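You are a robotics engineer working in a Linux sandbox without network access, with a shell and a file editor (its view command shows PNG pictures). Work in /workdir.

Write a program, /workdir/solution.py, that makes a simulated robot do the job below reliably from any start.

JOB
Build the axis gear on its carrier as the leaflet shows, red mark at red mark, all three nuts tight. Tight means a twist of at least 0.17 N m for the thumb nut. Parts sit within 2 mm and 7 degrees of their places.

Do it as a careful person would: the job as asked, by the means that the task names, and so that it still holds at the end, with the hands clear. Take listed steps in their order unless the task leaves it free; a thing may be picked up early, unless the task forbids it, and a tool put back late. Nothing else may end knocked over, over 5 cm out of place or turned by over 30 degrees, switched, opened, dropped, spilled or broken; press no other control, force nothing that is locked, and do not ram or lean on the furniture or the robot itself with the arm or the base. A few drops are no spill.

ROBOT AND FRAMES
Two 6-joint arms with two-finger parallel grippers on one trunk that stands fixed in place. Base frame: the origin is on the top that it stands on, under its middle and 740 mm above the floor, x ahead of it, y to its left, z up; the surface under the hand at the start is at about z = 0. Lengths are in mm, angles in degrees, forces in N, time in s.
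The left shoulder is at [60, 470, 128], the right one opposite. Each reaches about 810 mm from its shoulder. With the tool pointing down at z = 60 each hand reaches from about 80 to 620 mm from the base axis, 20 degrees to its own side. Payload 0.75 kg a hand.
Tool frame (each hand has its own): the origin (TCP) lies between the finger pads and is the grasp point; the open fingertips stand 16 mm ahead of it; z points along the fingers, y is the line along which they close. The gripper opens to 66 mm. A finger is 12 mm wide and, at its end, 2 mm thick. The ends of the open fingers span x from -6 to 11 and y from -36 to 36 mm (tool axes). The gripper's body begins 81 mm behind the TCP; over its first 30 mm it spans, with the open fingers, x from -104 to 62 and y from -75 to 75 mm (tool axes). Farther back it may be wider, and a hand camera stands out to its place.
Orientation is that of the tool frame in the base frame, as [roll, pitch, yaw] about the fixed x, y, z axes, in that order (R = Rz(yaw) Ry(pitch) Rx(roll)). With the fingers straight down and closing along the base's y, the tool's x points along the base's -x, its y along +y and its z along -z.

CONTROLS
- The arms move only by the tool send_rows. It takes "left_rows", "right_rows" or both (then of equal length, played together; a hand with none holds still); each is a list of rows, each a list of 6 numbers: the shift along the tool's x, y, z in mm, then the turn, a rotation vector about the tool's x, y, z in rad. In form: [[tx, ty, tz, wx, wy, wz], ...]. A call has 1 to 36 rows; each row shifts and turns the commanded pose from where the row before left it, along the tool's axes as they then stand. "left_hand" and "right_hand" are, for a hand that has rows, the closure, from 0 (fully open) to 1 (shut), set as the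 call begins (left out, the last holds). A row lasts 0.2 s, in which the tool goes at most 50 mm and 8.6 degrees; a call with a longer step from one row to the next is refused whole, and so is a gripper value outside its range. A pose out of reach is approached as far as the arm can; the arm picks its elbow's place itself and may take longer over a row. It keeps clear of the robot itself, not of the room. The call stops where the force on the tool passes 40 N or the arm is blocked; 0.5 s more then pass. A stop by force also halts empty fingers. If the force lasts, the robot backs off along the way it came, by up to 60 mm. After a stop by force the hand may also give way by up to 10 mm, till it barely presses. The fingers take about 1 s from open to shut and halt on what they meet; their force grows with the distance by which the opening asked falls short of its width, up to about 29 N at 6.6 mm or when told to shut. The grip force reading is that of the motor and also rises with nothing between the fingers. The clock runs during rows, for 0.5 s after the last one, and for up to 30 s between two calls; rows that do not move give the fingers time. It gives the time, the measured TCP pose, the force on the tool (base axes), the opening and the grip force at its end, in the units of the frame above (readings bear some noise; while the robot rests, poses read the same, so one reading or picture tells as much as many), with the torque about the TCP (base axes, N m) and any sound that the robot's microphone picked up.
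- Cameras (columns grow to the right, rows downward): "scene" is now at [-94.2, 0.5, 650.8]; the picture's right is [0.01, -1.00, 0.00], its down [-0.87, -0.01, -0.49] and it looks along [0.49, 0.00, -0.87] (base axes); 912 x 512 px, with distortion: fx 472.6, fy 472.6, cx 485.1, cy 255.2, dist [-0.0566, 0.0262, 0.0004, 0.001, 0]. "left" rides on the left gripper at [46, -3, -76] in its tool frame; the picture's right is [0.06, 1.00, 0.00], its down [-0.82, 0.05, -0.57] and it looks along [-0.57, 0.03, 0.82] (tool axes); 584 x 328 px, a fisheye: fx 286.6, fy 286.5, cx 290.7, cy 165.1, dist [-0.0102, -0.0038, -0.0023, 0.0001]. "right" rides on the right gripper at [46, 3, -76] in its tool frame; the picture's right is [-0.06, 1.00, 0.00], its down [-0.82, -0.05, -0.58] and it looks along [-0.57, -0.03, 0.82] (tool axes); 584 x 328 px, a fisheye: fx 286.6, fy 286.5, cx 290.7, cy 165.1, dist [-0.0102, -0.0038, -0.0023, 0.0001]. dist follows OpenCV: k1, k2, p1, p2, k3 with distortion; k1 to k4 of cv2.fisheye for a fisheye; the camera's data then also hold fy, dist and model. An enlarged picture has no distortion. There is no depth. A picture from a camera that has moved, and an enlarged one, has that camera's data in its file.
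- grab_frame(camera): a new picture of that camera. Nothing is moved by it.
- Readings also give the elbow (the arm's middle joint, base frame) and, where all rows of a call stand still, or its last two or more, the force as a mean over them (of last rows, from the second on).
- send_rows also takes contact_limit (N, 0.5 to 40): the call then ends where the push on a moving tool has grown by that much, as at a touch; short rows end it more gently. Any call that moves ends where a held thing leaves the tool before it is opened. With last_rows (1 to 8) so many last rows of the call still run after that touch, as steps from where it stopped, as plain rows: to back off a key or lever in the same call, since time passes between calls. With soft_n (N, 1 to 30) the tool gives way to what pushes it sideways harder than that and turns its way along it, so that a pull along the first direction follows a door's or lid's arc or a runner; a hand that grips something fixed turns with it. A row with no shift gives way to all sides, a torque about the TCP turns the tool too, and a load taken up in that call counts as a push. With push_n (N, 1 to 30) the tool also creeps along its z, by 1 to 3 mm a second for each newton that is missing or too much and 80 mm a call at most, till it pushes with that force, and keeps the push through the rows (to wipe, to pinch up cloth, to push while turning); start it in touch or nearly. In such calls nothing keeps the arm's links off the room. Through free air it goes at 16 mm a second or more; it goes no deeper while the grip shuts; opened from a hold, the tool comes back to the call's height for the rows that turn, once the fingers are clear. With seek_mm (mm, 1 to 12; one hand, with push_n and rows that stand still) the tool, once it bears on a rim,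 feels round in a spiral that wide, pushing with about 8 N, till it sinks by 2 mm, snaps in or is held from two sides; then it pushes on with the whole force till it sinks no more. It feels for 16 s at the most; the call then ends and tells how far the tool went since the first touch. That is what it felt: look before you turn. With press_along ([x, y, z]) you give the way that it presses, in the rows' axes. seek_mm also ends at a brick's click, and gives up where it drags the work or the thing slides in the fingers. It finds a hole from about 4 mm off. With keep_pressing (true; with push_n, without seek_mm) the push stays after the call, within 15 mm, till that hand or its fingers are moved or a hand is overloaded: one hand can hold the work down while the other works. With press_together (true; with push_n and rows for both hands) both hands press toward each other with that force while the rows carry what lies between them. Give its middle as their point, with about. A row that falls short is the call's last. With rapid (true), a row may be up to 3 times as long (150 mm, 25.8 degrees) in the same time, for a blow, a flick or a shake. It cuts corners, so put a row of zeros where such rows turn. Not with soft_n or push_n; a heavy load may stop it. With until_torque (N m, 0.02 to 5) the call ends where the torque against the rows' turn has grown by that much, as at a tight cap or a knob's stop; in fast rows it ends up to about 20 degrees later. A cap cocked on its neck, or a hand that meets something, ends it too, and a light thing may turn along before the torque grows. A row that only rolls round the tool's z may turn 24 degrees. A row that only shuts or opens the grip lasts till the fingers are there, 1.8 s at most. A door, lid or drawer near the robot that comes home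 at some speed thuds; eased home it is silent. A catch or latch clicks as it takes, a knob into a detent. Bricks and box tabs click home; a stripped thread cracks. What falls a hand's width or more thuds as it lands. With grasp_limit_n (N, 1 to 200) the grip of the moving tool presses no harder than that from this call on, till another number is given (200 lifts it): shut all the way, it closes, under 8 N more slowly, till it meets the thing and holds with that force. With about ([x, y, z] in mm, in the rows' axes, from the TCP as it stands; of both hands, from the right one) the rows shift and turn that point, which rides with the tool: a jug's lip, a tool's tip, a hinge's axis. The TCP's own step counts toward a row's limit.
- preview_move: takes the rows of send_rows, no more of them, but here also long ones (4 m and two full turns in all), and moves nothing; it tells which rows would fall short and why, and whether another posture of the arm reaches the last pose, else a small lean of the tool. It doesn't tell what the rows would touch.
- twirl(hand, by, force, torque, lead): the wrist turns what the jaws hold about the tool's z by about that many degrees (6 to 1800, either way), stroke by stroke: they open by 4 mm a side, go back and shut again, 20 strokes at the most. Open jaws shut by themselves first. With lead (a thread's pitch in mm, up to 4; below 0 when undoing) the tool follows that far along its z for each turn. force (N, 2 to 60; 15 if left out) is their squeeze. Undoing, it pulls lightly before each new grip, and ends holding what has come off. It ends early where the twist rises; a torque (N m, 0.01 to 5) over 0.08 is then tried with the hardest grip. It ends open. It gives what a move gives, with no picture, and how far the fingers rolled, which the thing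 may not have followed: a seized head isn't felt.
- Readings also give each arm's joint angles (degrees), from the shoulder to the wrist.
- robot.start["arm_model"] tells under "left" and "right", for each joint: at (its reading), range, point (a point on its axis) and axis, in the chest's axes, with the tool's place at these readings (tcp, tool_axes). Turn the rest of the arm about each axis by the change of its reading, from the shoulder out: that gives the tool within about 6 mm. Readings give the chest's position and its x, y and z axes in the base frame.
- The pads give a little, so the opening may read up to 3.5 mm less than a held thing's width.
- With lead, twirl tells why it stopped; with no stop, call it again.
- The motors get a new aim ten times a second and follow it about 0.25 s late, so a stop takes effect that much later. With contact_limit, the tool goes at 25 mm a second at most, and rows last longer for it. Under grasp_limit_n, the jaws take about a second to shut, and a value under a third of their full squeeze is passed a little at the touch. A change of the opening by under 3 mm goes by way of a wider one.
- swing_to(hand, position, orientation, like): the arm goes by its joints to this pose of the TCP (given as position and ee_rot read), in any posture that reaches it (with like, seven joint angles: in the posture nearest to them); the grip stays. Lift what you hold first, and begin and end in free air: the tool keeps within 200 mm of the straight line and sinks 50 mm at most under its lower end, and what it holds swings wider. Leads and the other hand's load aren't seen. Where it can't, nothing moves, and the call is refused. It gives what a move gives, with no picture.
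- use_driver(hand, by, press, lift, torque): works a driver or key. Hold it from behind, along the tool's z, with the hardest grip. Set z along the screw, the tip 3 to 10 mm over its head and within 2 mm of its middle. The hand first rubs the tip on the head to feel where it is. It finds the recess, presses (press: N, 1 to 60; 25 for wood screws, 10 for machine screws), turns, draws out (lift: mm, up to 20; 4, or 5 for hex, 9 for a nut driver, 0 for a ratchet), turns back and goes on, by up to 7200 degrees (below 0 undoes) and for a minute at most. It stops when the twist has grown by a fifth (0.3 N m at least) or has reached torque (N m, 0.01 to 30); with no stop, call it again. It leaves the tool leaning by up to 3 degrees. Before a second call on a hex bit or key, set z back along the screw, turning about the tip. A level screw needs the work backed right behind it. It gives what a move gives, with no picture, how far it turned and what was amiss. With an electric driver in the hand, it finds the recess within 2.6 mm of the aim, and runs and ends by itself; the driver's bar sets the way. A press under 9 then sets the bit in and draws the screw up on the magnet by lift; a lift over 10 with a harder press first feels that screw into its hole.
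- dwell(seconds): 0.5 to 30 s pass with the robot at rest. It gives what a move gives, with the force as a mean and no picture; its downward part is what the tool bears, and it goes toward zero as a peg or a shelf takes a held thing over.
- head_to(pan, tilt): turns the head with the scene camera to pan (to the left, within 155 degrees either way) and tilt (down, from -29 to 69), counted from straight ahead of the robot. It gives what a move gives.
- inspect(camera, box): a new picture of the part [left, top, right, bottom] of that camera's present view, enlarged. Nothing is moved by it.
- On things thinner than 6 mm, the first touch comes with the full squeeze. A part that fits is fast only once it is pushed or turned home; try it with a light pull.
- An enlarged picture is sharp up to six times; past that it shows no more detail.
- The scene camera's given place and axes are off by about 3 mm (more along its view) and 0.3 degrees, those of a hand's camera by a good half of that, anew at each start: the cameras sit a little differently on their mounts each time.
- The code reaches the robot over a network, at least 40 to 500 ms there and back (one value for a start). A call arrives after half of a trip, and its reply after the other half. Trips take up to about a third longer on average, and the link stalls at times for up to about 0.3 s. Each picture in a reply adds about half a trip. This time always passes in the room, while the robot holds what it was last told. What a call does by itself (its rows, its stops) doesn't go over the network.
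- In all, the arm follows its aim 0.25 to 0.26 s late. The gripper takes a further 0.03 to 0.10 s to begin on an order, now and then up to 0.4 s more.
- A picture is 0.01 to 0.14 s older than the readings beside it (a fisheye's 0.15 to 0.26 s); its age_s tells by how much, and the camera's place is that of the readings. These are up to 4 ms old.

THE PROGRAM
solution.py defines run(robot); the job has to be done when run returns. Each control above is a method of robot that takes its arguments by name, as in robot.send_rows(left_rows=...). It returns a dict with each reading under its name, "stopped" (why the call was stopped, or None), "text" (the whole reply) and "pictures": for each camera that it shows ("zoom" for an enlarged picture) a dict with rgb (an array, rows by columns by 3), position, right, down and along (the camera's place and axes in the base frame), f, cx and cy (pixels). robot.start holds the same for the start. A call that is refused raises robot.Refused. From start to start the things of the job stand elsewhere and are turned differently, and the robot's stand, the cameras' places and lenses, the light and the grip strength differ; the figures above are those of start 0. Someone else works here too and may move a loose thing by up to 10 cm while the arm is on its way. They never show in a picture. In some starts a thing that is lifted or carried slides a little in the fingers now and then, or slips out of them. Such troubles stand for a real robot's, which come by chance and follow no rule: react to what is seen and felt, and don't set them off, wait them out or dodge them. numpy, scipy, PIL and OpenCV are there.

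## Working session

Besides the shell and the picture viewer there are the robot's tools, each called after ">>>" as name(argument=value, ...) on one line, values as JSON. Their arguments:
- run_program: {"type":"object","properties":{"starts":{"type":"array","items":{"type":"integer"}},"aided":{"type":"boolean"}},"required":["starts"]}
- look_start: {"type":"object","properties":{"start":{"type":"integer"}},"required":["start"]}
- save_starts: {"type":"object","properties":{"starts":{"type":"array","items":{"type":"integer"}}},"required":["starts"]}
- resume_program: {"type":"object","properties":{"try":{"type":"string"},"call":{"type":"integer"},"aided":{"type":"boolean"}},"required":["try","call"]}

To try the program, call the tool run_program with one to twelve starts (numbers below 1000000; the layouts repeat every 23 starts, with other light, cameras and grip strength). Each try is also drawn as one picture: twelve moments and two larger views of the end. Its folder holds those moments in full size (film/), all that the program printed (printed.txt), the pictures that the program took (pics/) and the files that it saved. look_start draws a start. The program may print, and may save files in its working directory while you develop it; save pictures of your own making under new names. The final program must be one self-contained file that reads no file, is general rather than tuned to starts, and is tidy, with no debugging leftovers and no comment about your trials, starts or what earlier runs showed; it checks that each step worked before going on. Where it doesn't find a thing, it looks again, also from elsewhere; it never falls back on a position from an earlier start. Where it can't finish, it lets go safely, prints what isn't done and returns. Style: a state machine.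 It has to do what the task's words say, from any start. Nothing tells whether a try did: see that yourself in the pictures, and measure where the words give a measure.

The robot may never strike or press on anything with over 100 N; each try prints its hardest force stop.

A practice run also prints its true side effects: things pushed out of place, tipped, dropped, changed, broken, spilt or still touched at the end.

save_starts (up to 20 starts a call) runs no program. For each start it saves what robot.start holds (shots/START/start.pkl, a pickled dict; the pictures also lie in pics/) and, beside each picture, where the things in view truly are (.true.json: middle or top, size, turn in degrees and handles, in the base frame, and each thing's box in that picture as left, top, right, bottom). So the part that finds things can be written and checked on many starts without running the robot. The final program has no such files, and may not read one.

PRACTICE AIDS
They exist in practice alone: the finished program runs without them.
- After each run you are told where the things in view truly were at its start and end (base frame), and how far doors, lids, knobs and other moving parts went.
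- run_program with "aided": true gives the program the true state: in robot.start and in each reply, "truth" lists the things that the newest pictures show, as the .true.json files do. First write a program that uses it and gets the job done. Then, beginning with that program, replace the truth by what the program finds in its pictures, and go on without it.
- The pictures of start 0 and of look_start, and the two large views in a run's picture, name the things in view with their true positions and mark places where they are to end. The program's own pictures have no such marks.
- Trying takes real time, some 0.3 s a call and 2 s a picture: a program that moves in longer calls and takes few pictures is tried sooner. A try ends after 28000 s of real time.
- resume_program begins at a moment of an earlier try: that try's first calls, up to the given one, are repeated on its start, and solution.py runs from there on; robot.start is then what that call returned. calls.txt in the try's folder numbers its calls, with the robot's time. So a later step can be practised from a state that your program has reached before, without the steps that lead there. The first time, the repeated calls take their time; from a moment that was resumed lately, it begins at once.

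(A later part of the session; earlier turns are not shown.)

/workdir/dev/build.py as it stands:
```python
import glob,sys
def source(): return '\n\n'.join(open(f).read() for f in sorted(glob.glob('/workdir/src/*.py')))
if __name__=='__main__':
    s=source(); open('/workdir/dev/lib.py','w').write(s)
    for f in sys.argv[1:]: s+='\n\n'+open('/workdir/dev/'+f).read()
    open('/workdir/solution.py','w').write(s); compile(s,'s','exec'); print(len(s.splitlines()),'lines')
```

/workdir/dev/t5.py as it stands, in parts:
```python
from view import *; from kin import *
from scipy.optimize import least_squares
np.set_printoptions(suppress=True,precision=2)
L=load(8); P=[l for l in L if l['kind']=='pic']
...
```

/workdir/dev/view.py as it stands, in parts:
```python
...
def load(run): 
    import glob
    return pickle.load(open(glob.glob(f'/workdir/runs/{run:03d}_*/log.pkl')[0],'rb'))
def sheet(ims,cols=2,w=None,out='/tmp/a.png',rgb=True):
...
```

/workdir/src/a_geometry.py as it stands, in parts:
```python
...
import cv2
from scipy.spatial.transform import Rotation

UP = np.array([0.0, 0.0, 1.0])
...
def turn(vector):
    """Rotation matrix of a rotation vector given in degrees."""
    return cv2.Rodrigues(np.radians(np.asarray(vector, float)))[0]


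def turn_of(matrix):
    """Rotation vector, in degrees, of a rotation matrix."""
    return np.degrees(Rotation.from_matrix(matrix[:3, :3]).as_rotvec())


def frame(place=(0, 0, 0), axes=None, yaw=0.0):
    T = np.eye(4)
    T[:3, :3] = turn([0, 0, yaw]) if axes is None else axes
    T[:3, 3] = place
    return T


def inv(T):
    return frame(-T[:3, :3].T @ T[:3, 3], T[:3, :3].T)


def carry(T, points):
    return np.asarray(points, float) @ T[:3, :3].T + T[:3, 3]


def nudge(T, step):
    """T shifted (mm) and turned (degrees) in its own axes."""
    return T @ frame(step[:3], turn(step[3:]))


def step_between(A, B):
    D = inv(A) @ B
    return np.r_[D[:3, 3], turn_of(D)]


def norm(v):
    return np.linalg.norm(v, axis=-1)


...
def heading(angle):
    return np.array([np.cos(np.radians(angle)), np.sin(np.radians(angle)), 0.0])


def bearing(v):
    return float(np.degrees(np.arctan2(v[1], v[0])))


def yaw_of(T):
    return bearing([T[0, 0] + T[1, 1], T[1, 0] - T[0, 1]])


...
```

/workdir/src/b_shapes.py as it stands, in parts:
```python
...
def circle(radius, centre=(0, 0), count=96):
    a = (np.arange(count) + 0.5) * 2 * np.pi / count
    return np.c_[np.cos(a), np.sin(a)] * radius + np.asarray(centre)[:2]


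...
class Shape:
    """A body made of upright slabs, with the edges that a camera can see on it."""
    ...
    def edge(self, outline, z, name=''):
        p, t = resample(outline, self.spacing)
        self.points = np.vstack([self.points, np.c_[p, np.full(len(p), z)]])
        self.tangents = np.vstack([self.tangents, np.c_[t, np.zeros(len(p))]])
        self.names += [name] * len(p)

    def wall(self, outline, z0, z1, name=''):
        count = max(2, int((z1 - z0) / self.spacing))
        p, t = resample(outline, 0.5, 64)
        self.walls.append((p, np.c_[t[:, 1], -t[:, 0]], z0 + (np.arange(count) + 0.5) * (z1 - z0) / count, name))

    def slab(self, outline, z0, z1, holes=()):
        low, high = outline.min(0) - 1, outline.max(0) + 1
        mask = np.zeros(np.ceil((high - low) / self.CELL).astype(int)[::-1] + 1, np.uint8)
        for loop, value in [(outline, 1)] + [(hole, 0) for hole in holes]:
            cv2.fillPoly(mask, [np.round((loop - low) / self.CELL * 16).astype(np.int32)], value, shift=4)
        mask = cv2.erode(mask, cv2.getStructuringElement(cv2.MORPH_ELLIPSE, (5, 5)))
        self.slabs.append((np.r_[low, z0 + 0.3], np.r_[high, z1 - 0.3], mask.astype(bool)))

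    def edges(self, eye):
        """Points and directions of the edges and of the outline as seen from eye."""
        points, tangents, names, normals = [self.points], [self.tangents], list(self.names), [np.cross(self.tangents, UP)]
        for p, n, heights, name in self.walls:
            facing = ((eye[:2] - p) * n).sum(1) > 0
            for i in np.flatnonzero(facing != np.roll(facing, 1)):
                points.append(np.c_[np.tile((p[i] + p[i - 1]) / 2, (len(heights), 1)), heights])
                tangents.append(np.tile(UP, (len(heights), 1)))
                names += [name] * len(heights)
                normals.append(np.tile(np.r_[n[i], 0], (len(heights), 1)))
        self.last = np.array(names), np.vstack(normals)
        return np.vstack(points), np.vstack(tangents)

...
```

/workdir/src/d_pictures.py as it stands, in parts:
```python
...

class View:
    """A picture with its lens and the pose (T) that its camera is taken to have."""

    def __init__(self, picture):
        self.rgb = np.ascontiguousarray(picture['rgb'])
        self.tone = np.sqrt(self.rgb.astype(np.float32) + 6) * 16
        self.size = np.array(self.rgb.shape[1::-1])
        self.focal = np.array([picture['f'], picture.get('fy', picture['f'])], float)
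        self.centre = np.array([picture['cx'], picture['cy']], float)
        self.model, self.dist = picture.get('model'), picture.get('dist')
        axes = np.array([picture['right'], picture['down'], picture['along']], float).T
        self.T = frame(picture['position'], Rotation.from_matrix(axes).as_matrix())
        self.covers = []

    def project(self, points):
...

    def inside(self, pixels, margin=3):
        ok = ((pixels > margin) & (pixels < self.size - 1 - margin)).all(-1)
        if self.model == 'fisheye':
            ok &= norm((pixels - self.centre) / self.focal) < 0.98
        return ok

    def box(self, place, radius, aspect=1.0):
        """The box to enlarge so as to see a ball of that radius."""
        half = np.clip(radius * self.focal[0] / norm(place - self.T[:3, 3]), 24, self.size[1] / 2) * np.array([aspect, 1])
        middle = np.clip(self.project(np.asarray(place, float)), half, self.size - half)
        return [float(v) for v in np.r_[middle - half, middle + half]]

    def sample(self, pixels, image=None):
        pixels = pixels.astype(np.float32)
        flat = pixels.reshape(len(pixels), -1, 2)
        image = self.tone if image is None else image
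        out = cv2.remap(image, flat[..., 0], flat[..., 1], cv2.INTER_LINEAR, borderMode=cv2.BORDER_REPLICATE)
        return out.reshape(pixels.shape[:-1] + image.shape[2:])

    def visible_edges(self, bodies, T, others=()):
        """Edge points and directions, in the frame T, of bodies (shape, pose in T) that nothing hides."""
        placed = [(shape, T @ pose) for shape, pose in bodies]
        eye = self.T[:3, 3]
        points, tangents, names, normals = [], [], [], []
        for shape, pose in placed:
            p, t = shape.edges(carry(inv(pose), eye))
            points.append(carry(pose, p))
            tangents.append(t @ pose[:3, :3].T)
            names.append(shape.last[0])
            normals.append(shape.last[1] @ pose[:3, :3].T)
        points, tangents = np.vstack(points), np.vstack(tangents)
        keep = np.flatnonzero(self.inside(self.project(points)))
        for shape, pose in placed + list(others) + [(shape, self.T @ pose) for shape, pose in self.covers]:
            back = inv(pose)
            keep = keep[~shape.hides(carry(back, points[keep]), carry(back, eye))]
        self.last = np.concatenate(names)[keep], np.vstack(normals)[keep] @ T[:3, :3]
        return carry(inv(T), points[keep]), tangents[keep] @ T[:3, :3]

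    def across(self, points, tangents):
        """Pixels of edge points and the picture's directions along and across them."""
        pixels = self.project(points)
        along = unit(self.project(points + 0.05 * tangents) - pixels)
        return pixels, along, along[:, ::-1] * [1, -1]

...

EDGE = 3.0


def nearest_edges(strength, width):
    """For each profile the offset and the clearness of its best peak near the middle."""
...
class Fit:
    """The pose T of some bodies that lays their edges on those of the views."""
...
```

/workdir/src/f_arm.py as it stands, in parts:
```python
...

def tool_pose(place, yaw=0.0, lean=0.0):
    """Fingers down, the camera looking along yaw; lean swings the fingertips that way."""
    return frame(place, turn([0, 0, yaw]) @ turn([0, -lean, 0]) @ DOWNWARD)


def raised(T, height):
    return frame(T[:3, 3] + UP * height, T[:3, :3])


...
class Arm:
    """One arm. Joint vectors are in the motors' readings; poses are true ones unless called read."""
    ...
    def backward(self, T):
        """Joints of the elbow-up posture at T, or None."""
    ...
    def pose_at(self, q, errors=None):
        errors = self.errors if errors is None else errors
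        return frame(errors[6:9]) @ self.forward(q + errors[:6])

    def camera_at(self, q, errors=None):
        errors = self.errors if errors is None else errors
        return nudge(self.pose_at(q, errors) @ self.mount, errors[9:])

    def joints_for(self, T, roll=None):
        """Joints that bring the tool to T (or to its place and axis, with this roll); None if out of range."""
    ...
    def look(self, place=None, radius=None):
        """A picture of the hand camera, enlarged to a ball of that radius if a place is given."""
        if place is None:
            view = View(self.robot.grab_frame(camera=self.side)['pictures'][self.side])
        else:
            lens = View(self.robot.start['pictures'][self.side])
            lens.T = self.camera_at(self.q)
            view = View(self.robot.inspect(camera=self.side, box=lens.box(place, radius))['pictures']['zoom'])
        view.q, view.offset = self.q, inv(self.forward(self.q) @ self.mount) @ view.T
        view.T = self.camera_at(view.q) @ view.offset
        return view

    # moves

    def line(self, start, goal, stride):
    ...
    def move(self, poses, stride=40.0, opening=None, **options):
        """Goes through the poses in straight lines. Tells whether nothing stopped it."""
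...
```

View /tmp/a.png

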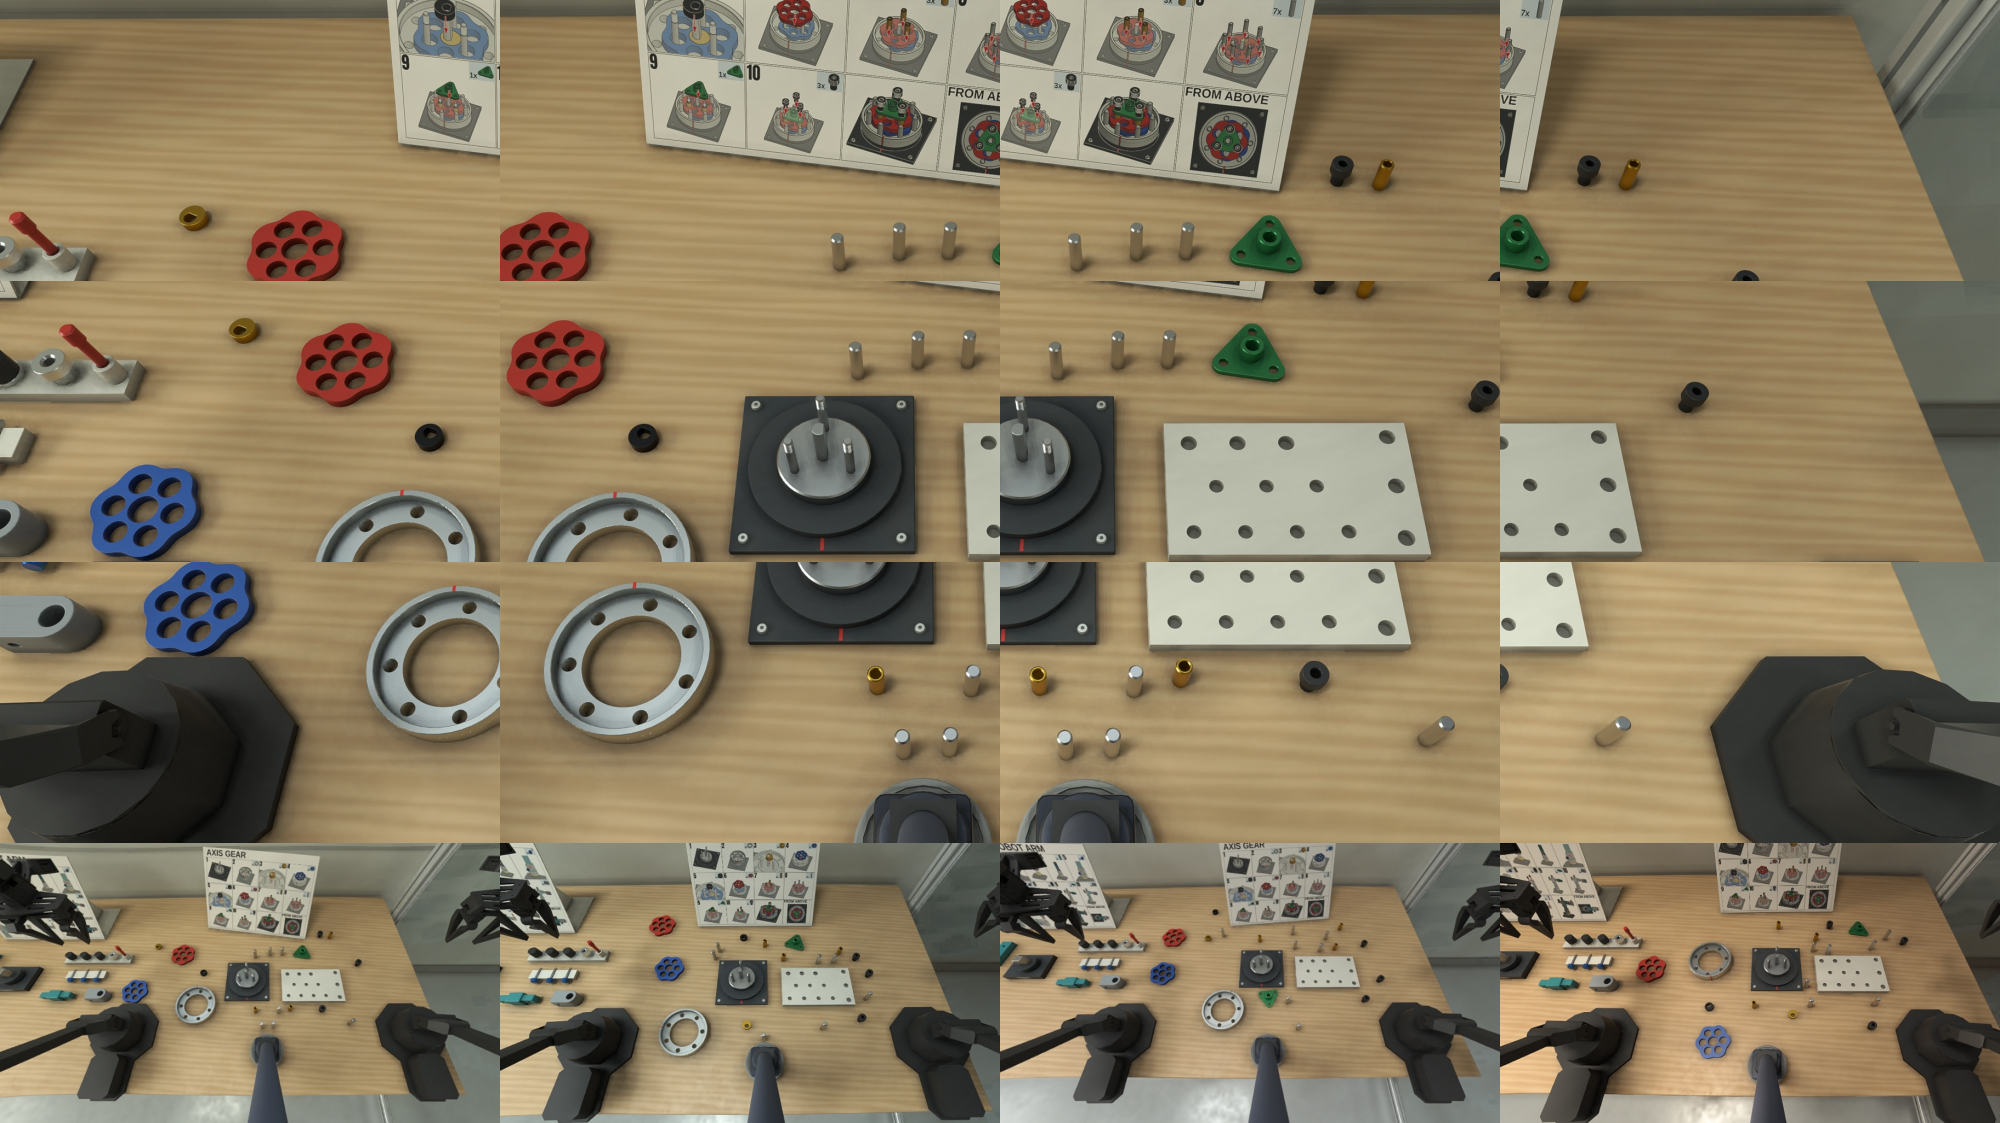

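```bash
cd /workdir/src; cat > c_parts.py <<'E'
# ---------------------------------------------------------------- parts

STUDS = [heading(a) * 28 for a in (0, 120, 240)]
PIN_HOLES = [heading(k * 360 / 7 - 90) * 54 for k in range(7)]
THROW = 3.0
SEAT_Z, BOSS_Z, STUD_Z, SHAFT_Z = 15.0, 31.0, 81.0, 77.0


def rectangle(half_x, half_y):
    return np.array([[-1, -1], [1, -1], [1, 1], [-1, 1]], float) * [half_x, half_y]


def dee(radius, flat, centre=(0, 0)):
    outline = circle(radius)
    outline[:, 1] = np.maximum(outline[:, 1], -flat)
    return outline + centre


def base_shape():
    s = Shape(3.0)
    s.block(rectangle(80, 80), 0, 6, 'plate')
    s.edge(circle(68), SEAT_Z, 'seat')
    s.slab(circle(68), 6, SEAT_Z)
    s.edge(circle(41), BOSS_Z - 1, 'boss_o')
    s.edge(circle(40), BOSS_Z, 'boss_i')
    s.slab(circle(41), SEAT_Z, BOSS_Z - 0.5)
    for corner in rectangle(68, 68):
        s.edge(circle(4.15, corner), 9.5, 'screw')
    s.spacing = 2.0
    for stud in STUDS:
        s.edge(circle(3, stud), STUD_Z, 'stud_t')
        s.wall(circle(4, stud), BOSS_Z, STUD_Z - 1, 'stud_w')
        s.slab(circle(4, stud), BOSS_Z, STUD_Z - 1)
    s.edge(dee(5.5, 3.5), SHAFT_Z, 'shaft_t')
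    s.wall(dee(6, 4), BOSS_Z, SHAFT_Z, 'shaft_w')
    s.slab(dee(6, 4), BOSS_Z, SHAFT_Z - 0.5)
    return s


BASE = base_shape()
E
python - <<'E'
p='/workdir/src/b_shapes.py'; s=open(p).read()
s=s.replace('''    def edges(self, eye):''','''    def block(self, outline, z0, z1, name='', holes=()):
        self.edge(outline, z1, name + '_t')
        self.edge(outline, z0, name + '_b')
        self.wall(outline, z0, z1, name + '_w')
        self.slab(outline, z0, z1, holes)
        for k, hole in enumerate(holes):
            self.edge(hole, z1, name + '_h' + str(min(k, 1)))

    def edges(self, eye):''')
open(p,'w').write(s)
p='/workdir/src/d_pictures.py'; s=open(p).read()
s=s.replace('''EDGE = 3.0
''','''def grain(view, blur):
    """For each pixel, how clearly an edge runs by and which way (as the doubled angle of its normal)."""
    smooth = cv2.GaussianBlur(view.tone, (0, 0), max(0.7, 0.4 * blur))
    gx, gy = (cv2.Sobel(smooth, cv2.CV_32F, *order) * (max(1.0, 0.4 * blur) / 8) for order in ((1, 0), (0, 1)))
    xx, yy, xy = (gx * gx).sum(2), (gy * gy).sum(2), (gx * gy).sum(2)
    field = np.dstack([xx - yy, 2 * xy]) / (xx + yy + EDGE ** 2)[..., None]
    return cv2.GaussianBlur(field, (0, 0), max(0.5, 0.4 * blur))


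def spots(reach, cell):
    """Level shifts on a grid within the reach."""
    line = np.arange(-(reach // cell), reach // cell + 1) * cell
    shifts = np.stack(np.meshgrid(line, line, [0.0]), -1).reshape(-1, 3)
    return shifts[norm(shifts) <= reach]


def sweep(view, bodies, T, shifts, yaws, cell, others=(), count=1, apart=6.0):
    """The best poses, with their scores, among T shifted and turned about the upright."""
    field = grain(view, cell * view.focal[0] / norm(T[:3, 3] + shifts.mean(0) - view.T[:3, 3]))
    scores = np.zeros((len(yaws), len(shifts)))
    turned = [frame(T[:3, 3], turn(UP * yaw) @ T[:3, :3]) for yaw in yaws]
    for pose, score in zip(turned, scores):
        points, tangents = view.visible_edges(bodies, frame(shifts.mean(0)) @ pose, others, anywhere=True)
        stride = len(points) // 160 + 1
        points, tangents = carry(pose, points[::stride]), tangents[::stride] @ pose[:3, :3].T
        for first in range(0, len(shifts) * (len(points) > 0), 4000):
            pixels, _, normal = view.across(points + shifts[first:first + 4000, None], tangents)
            a, b = np.moveaxis(view.sample(pixels, field), -1, 0)
            x, y = np.moveaxis(normal, -1, 0)
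            score[first:first + 4000] = ((a * (x * x - y * y) + b * 2 * x * y) * view.inside(pixels)).mean(1)
    best, found = scores.max(0), []
    while len(found) < count and best.max() > 0:
        k = best.argmax()
        found.append((best[k], frame(shifts[k]) @ turned[scores[:, k].argmax()]))
        best[norm(shifts - shifts[k]) < apart] = 0
    return found
''')
s=s.replace('''class View:''','''EDGE = 3.0


class View:''')
s=s.replace("others=()):\n        \"\"\"Edge points","others=(), anywhere=False):\n        \"\"\"Edge points").replace("self.inside(self.project(points)))","self.inside(self.project(points)) | anywhere)")
s=s.replace("along[:, ::-1] * [1, -1]","along[..., ::-1] * [1, -1]")
open(p,'w').write(s)
p='/workdir/src/f_arm.py'; s=open(p).read()
s=s.replace('''    # moves
''','''    def calibrate(self, view, seen, base):
        """Improves the arm's errors by a view that shows the base, whose pose is known, at the pose seen."""
        self.sightings.append((view.q, view.offset @ inv(view.T) @ seen))

        def misfit(errors):
            steps = [step_between(base, self.camera_at(q, errors) @ T) for q, T in self.sightings[-24:]]
            return np.r_[np.ravel(steps / np.array([0.5, 0.5, 0.7, 0.2, 0.2, 0.2])), errors / self.ERROR_SPREAD]
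        self.errors = least_squares(misfit, self.errors, loss='soft_l1', f_scale=2.0, max_nfev=12).x

    # moves
''')
open(p,'w').write(s)
p='/workdir/src/a_geometry.py'; s=open(p).read()
s=s.replace("from scipy.spatial","from scipy.optimize import least_squares\nfrom scipy.spatial")
open(p,'w').write(s)
E
cd ../dev; cat > dbg.py <<'E'
import pickle,glob,json,numpy as np,cv2
from view import sheet,load
import lib; from lib import *
np.set_printoptions(suppress=True,linewidth=200,precision=2)
def draw(view, bodies, T, others=(), zoom=1, img=None, colour=(0, 255, 0),gamma=1):
    if img is None:
        img = cv2.resize(view.rgb, None, fx=zoom, fy=zoom, interpolation=cv2.INTER_CUBIC)
        if gamma!=1: img=((img/255.)**gamma*255).astype(np.uint8)
    p, _ = view.visible_edges(bodies, T, others)
    for u in (view.project(carry(T, p)) + 0.5) * zoom - 0.5:
        cv2.circle(img, tuple(np.round(u * 16).astype(int)), 12, colour, -1, cv2.LINE_AA, 4)
    return img
def truth(k): return json.load(open(f'/workdir/shots/{k%23}/pics/000_scene.true.json'))['things']
E
python build.py; cat > t6.py <<'E'
from dbg import *; import time
B=[(BASE,np.eye(4))]; ims=[]
for k in range(12):
    P=pickle.load(open(f'/workdir/runs/009_start{k}/pics.pkl','rb')); V=[View(p) for p in P]
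    t=time.time()
    s,T=sweep(V[0],B,frame([290,-20,0]),spots(200,4),[-6,0,6],4)[0]
    t1=time.time()
    f=Fit(V[:1],B,T,[5,5,4,.3,.3,5],widths=(4,2,1)); f=Fit(V[1:],B,f.T,[5,5,4,.3,.3,5])
    print(k,round(s,2),f.T[:3,3],turn_of(f.T),round(f.share,2),f.count,round(t1-t,1),round(time.time()-t1,1))
E
python t6.py
```

```text
575 lines
0 0.62 [302.29 -26.13   0.82] [0.16 0.18 0.2 ] 0.6 2515 0.6 0.2
1 0.62 [311.17  72.65  -1.57] [-0.03 -0.15  0.06] 0.63 2503 0.5 0.2
2 0.68 [251.46  75.73  -2.34] [0.26 0.33 0.47] 0.59 2057 0.6 0.2
3 0.62 [308.95  15.24  -1.7 ] [-0.33  0.09  0.03] 0.61 2674 0.6 0.2
4 0.65 [254.12  69.3    2.67] [-0.41  0.3   0.01] 0.57 2063 0.5 0.2
5 0.61 [303.1   17.09  -6.87] [-0.    0.35 -0.1 ] 0.62 2557 0.5 0.2
6 0.64 [305.72 -82.02   1.36] [ 0.2   0.04 -0.05] 0.64 2355 0.6 0.2
7 0.65 [256.07  67.01  -1.26] [-0.28  0.15 -0.02] 0.6 2079 0.6 0.2
8 0.64 [309.02  22.06  -3.98] [ 0.14 -0.08  0.03] 0.61 2635 0.5 0.2
9 0.65 [306.33  22.72  -1.8 ] [-0.02  0.09  0.33] 0.61 2611 0.5 0.2
10 0.66 [299.67 -32.98   2.28] [ 0.11  0.2  -0.13] 0.58 2484 0.5 0.2
11 0.61 [307.69  25.76  -1.37] [ 0.29 -0.19 -0.18] 0.59 2607 0.5 0.2
```

```bash
cd /workdir/dev; cat > x_log.py <<'E'
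import pickle,time
np.set_printoptions(suppress=True,linewidth=200,precision=2)
LOG=[]; FR=[]
_follow=Arm.follow
def follow(self,path,opening=None,**o):
    r=_follow(self,path,opening,**o)
    if r: FR.append(dict(side=self.side,q=self.q,aim=self.aim,way=self.way,cmd=self.backward(self.command),force=self.reply[self.side+'_contact_force']))
    return r
Arm.follow=follow
def keep(tag,view,**k):
    LOG.append(dict(tag=tag,pic=dict(rgb=view.rgb,f=view.focal[0],fy=view.focal[1],cx=view.centre[0],cy=view.centre[1],model=view.model,dist=view.dist,position=view.T[:3,3],right=view.T[:3,0],down=view.T[:3,1],along=view.T[:3,2]),**k))
def save(): pickle.dump(LOG,open('log.pkl','wb')); pickle.dump(FR,open('fr.pkl','wb'))
B=[(BASE,np.eye(4))]
def viewpoint(place,distance,yaw,lean=0):
    T=tool_pose(place,yaw,lean); return nudge(T,[.5*distance,0,-.866*distance,0,0,0])
def setup(robot,sides=('left','right')):
    arms={s:Arm(robot,s) for s in ('left','right')}
    for a in arms.values(): a.move([tool_pose([220,-470*a.sign,300])])
    v=View(robot.grab_frame(camera='scene')['pictures']['scene'])
    s,T=sweep(v,B,frame([290,-20,0]),spots(200,4),[-6,0,6],4)[0]
    z=View(robot.inspect(camera='scene',box=v.box(T[:3,3]+UP*30,110,1.78))['pictures']['zoom'])
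    f=Fit([z],B,T,[5,5,4,.3,.3,5],widths=(4,2,1,.5)); base=frame(f.T[:3,3]*[1,1,0],yaw=yaw_of(f.T))
    for a in [arms[s] for s in sides]:
        out=bearing(base[:3,3]-a.shoulder)
        for dy,lean in ((0,0),(60,0),(60,20),(-70,0),(-70,15),(0,18),(25,-10)):
            T=viewpoint(base[:3,3]+UP*30,135,out+dy,lean)
            if a.joints_for(T) is None: print('skip',dy,lean); continue
            a.move([T]); v=a.look(base[:3,3]+UP*30,125)
            s,T=sweep(v,B,base,spots(36,2.5),[-6,-3,0,3,6],2.5)[0]
            f=Fit([v],B,T,[9,9,9,5,5,5],widths=(4,3,2,1,.5,.25))
            print(a.side,round(s,2),round(f.share,2),step_between(base,f.T),'lag',a.q-a.aim); keep('base',v,T=f.T)
            if f.share>.4: a.calibrate(v,f.T,base)
        print(a.errors); a.move([tool_pose([220,-470*a.sign,300])])
    return arms,base
E
cat > x_parts.py <<'E'
def run(robot):
    arms,base=setup(robot)
    def look(a,name,X,rad,dist,views):
        X=np.array(X,float); out=bearing(X-a.shoulder)
        for dy,lean in views:
            T=viewpoint(X,dist,out+dy,lean)
            if a.joints_for(T) is None: print('skip',name,dy,lean); continue
            P=a.pose_at(a.aim); up=lambda T:raised(T,max(0,120-T[2,3]))
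            try: a.move([up(P),up(T),T])
            except Trouble: print('skip',name,dy,lean); continue
            keep(name,a.look(X,rad),X=X,tool=a.pose)
    a=arms['left']; V=[(0,-15),(-100,10),(110,-20),(40,20)]
    look(a,'red',[452,343,5],58,70,V)
    look(a,'blue',[122,256,5],58,70,V)
    look(a,'ring',[350,157,15],80,110,V)
    look(a,'black',[471,213,5],22,45,V)
    look(a,'pin',[243,87,26],34,65,V)
    look(a,'gold',[409,-5,5],22,100,[(0,0),(0,15),(30,15)])
    look(a,'shaft',base[:3,3]+UP*60,48,75,[(0,0),(-60,10),(60,10),(0,25)])
    a.move([raised(a.pose,60),tool_pose([220,470,300])])
    a=arms['right']
    look(a,'shaft',base[:3,3]+UP*60,48,75,[(0,-15),(-80,0),(80,10),(130,-20),(0,25)])
    look(a,'cover',[451,-180,10],48,65,V)
    look(a,'sleeve',[378,-181,18],28,55,V)
    look(a,'nut',[305,-432,14],30,50,V+[(60,28)])
    look(a,'tray',[285,-250,14],130,170,V[:3])
    a.move([raised(a.pose,20),tool_pose([220,-470,300])])
    save()
E
python build.py x_log.py x_parts.py
```

```text
641 lines
```

>>> run_program(starts=[0])

```text
start 0: the program ran to its end; ended at 309 s after 133 calls; force stops 0; side effects: none; picture: runs/010_start0/film.png
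truly, at the start (base frame, mm): pin ring middle [350.0, 157.0, 13.0], turned -92.0 degrees; gold cam middle [409.0, -5.0, 5.0], turned -87.0 degrees; blue disc middle [122.0, 256.0, 5.0], turned -166.0 degrees; black cam middle [471.0, 213.0, 5.0], turned 81.0 degrees; red disc middle [452.0, 343.0, 5.0], turned 131.0 degrees; ring pin middle [191.0, -48.0, 24.0], turned -143.0 degrees; ring pin middle [92.0, -285.0, 24.0], turned -79.0 degrees; ring pin middle [416.0, -45.0, 24.0], turned 2.0 degrees; ring pin middle [412.0, -426.0, 24.0], turned 140.0 degrees; ring pin middle [436.0, 48.0, 24.0], turned -29.0 degrees; ring pin middle [243.0, 87.0, 24.0], turned -102.0 degrees; ring pin middle [184.0, -89.0, 24.0], turned -43.0 degrees; roller sleeve middle [378.0, -181.0, 17.0], turned -111.0 degrees; roller sleeve middle [114.0, 67.0, 17.0], turned -53.0 degrees; roller sleeve middle [159.0, -362.0, 17.0], turned 165.0 degrees; carrier cover middle [451.0, -180.0, 11.0], turned -66.0 degrees
truly, at the end (base frame, mm): pin ring middle [350.0, 157.0, 13.0], turned -92.0 degrees; gold cam middle [409.0, -5.0, 5.0], turned -87.0 degrees; blue disc middle [122.0, 256.0, 5.0], turned -166.0 degrees; black cam middle [471.0, 213.0, 5.0], turned 81.0 degrees; red disc middle [452.0, 343.0, 5.0], turned 131.0 degrees; ring pin middle [191.0, -48.0, 24.0], turned -143.0 degrees; ring pin middle [92.0, -285.0, 24.0], turned -79.0 degrees; ring pin middle [416.0, -45.0, 24.0], turned 2.0 degrees; ring pin middle [412.0, -426.0, 24.0], turned 140.0 degrees; ring pin middle [436.0, 48.0, 24.0], turned -29.0 degrees; ring pin middle [243.0, 87.0, 24.0], turned -102.0 degrees; ring pin middle [184.0, -89.0, 24.0], turned -43.0 degrees; roller sleeve middle [378.0, -181.0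, 17.0], turned -111.0 degrees; roller sleeve middle [114.0, 67.0, 17.0], turned -53.0 degrees; roller sleeve middle [159.0, -362.0, 17.0], turned 165.0 degrees; carrier cover middle [451.0, -180.0, 11.0], turned -66.0 degrees
left 0.55 0.62 [ 4.32  2.34 -5.18  1.97 -0.49 -3.12] lag [ 0.09 -0.44 -0.13  0.5   0.56 -0.78]
left 0.69 0.61 [ 1.32 -0.32  0.19 -0.2  -0.18  0.05] lag [-0.02 -0.46  0.11 -0.47  0.16  0.08]
left 0.65 0.55 [ 2.29  0.08  0.28 -0.23 -0.15  0.03] lag [ 0.27 -0.95  0.91 -0.47 -0.61  0.18]
left 0.66 0.61 [ 0.41 -0.13  0.39  0.1  -0.12 -0.04] lag [-0.17 -0.37 -0.04  0.42  0.33 -0.37]
left 0.61 0.39 [1.03 1.42 1.82 0.05 0.09 0.08] lag [-0.25 -0.7   0.82  0.31 -0.66 -0.24]
left 0.6 0.6 [-0.08 -0.11  0.92 -0.25  0.13  0.22] lag [-0.08 -1.07  0.98 -0.34 -0.84  0.04]
left 0.66 0.58 [-0.39  0.03  0.11  0.25  0.11 -0.04] lag [-0.01 -0.19 -0.52  0.41  0.76  0.27]
[-0.33 -0.02 -0.01  1.44 -1.47  2.6  -7.11  4.88 -0.29  0.81  0.99 -3.23 -0.08  0.17  0.08]
right 0.53 0.54 [-2.34 11.64  3.18  2.97  0.74 -2.23] lag [ 0.42 -0.07  0.38  0.01 -0.02 -0.45]
right 0.65 0.5 [-0.87 -0.3  -0.14  0.3  -0.35  0.14] lag [-0.04  0.21 -0.44 -0.02  0.61 -0.19]
right 0.57 0.49 [-1.09  1.99  1.    0.54 -0.15 -0.15] lag [-0.09 -0.41  0.04 -0.08 -0.38  0.18]
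right 0.73 0.54 [-0.07 -0.09 -0.23  0.2  -0.11 -0.02] lag [ 0.32 -0.03  0.12 -1.04  0.3   0.66]
right 0.59 0.51 [-0.11  0.06  0.46  0.08 -0.35  0.13] lag [ 0.13 -0.45  0.92 -0.64 -0.9   0.23]
right 0.59 0.46 [ 0.23 -0.52  2.02 -0.27  0.03 -0.18] lag [-0.03 -0.66  0.49 -0.41 -0.42  0.36]
right 0.76 0.56 [-0.25 -0.09 -0.21 -0.1   0.07  0.  ] lag [-0.25 -0.25  0.17 -0.53  0.14 -0.14]
[ 0.67  0.32  0.04 -2.25  2.06 -1.17  4.99  3.4  -1.25 -0.22  0.71 -3.59 -0.06  0.15  0.09]
```

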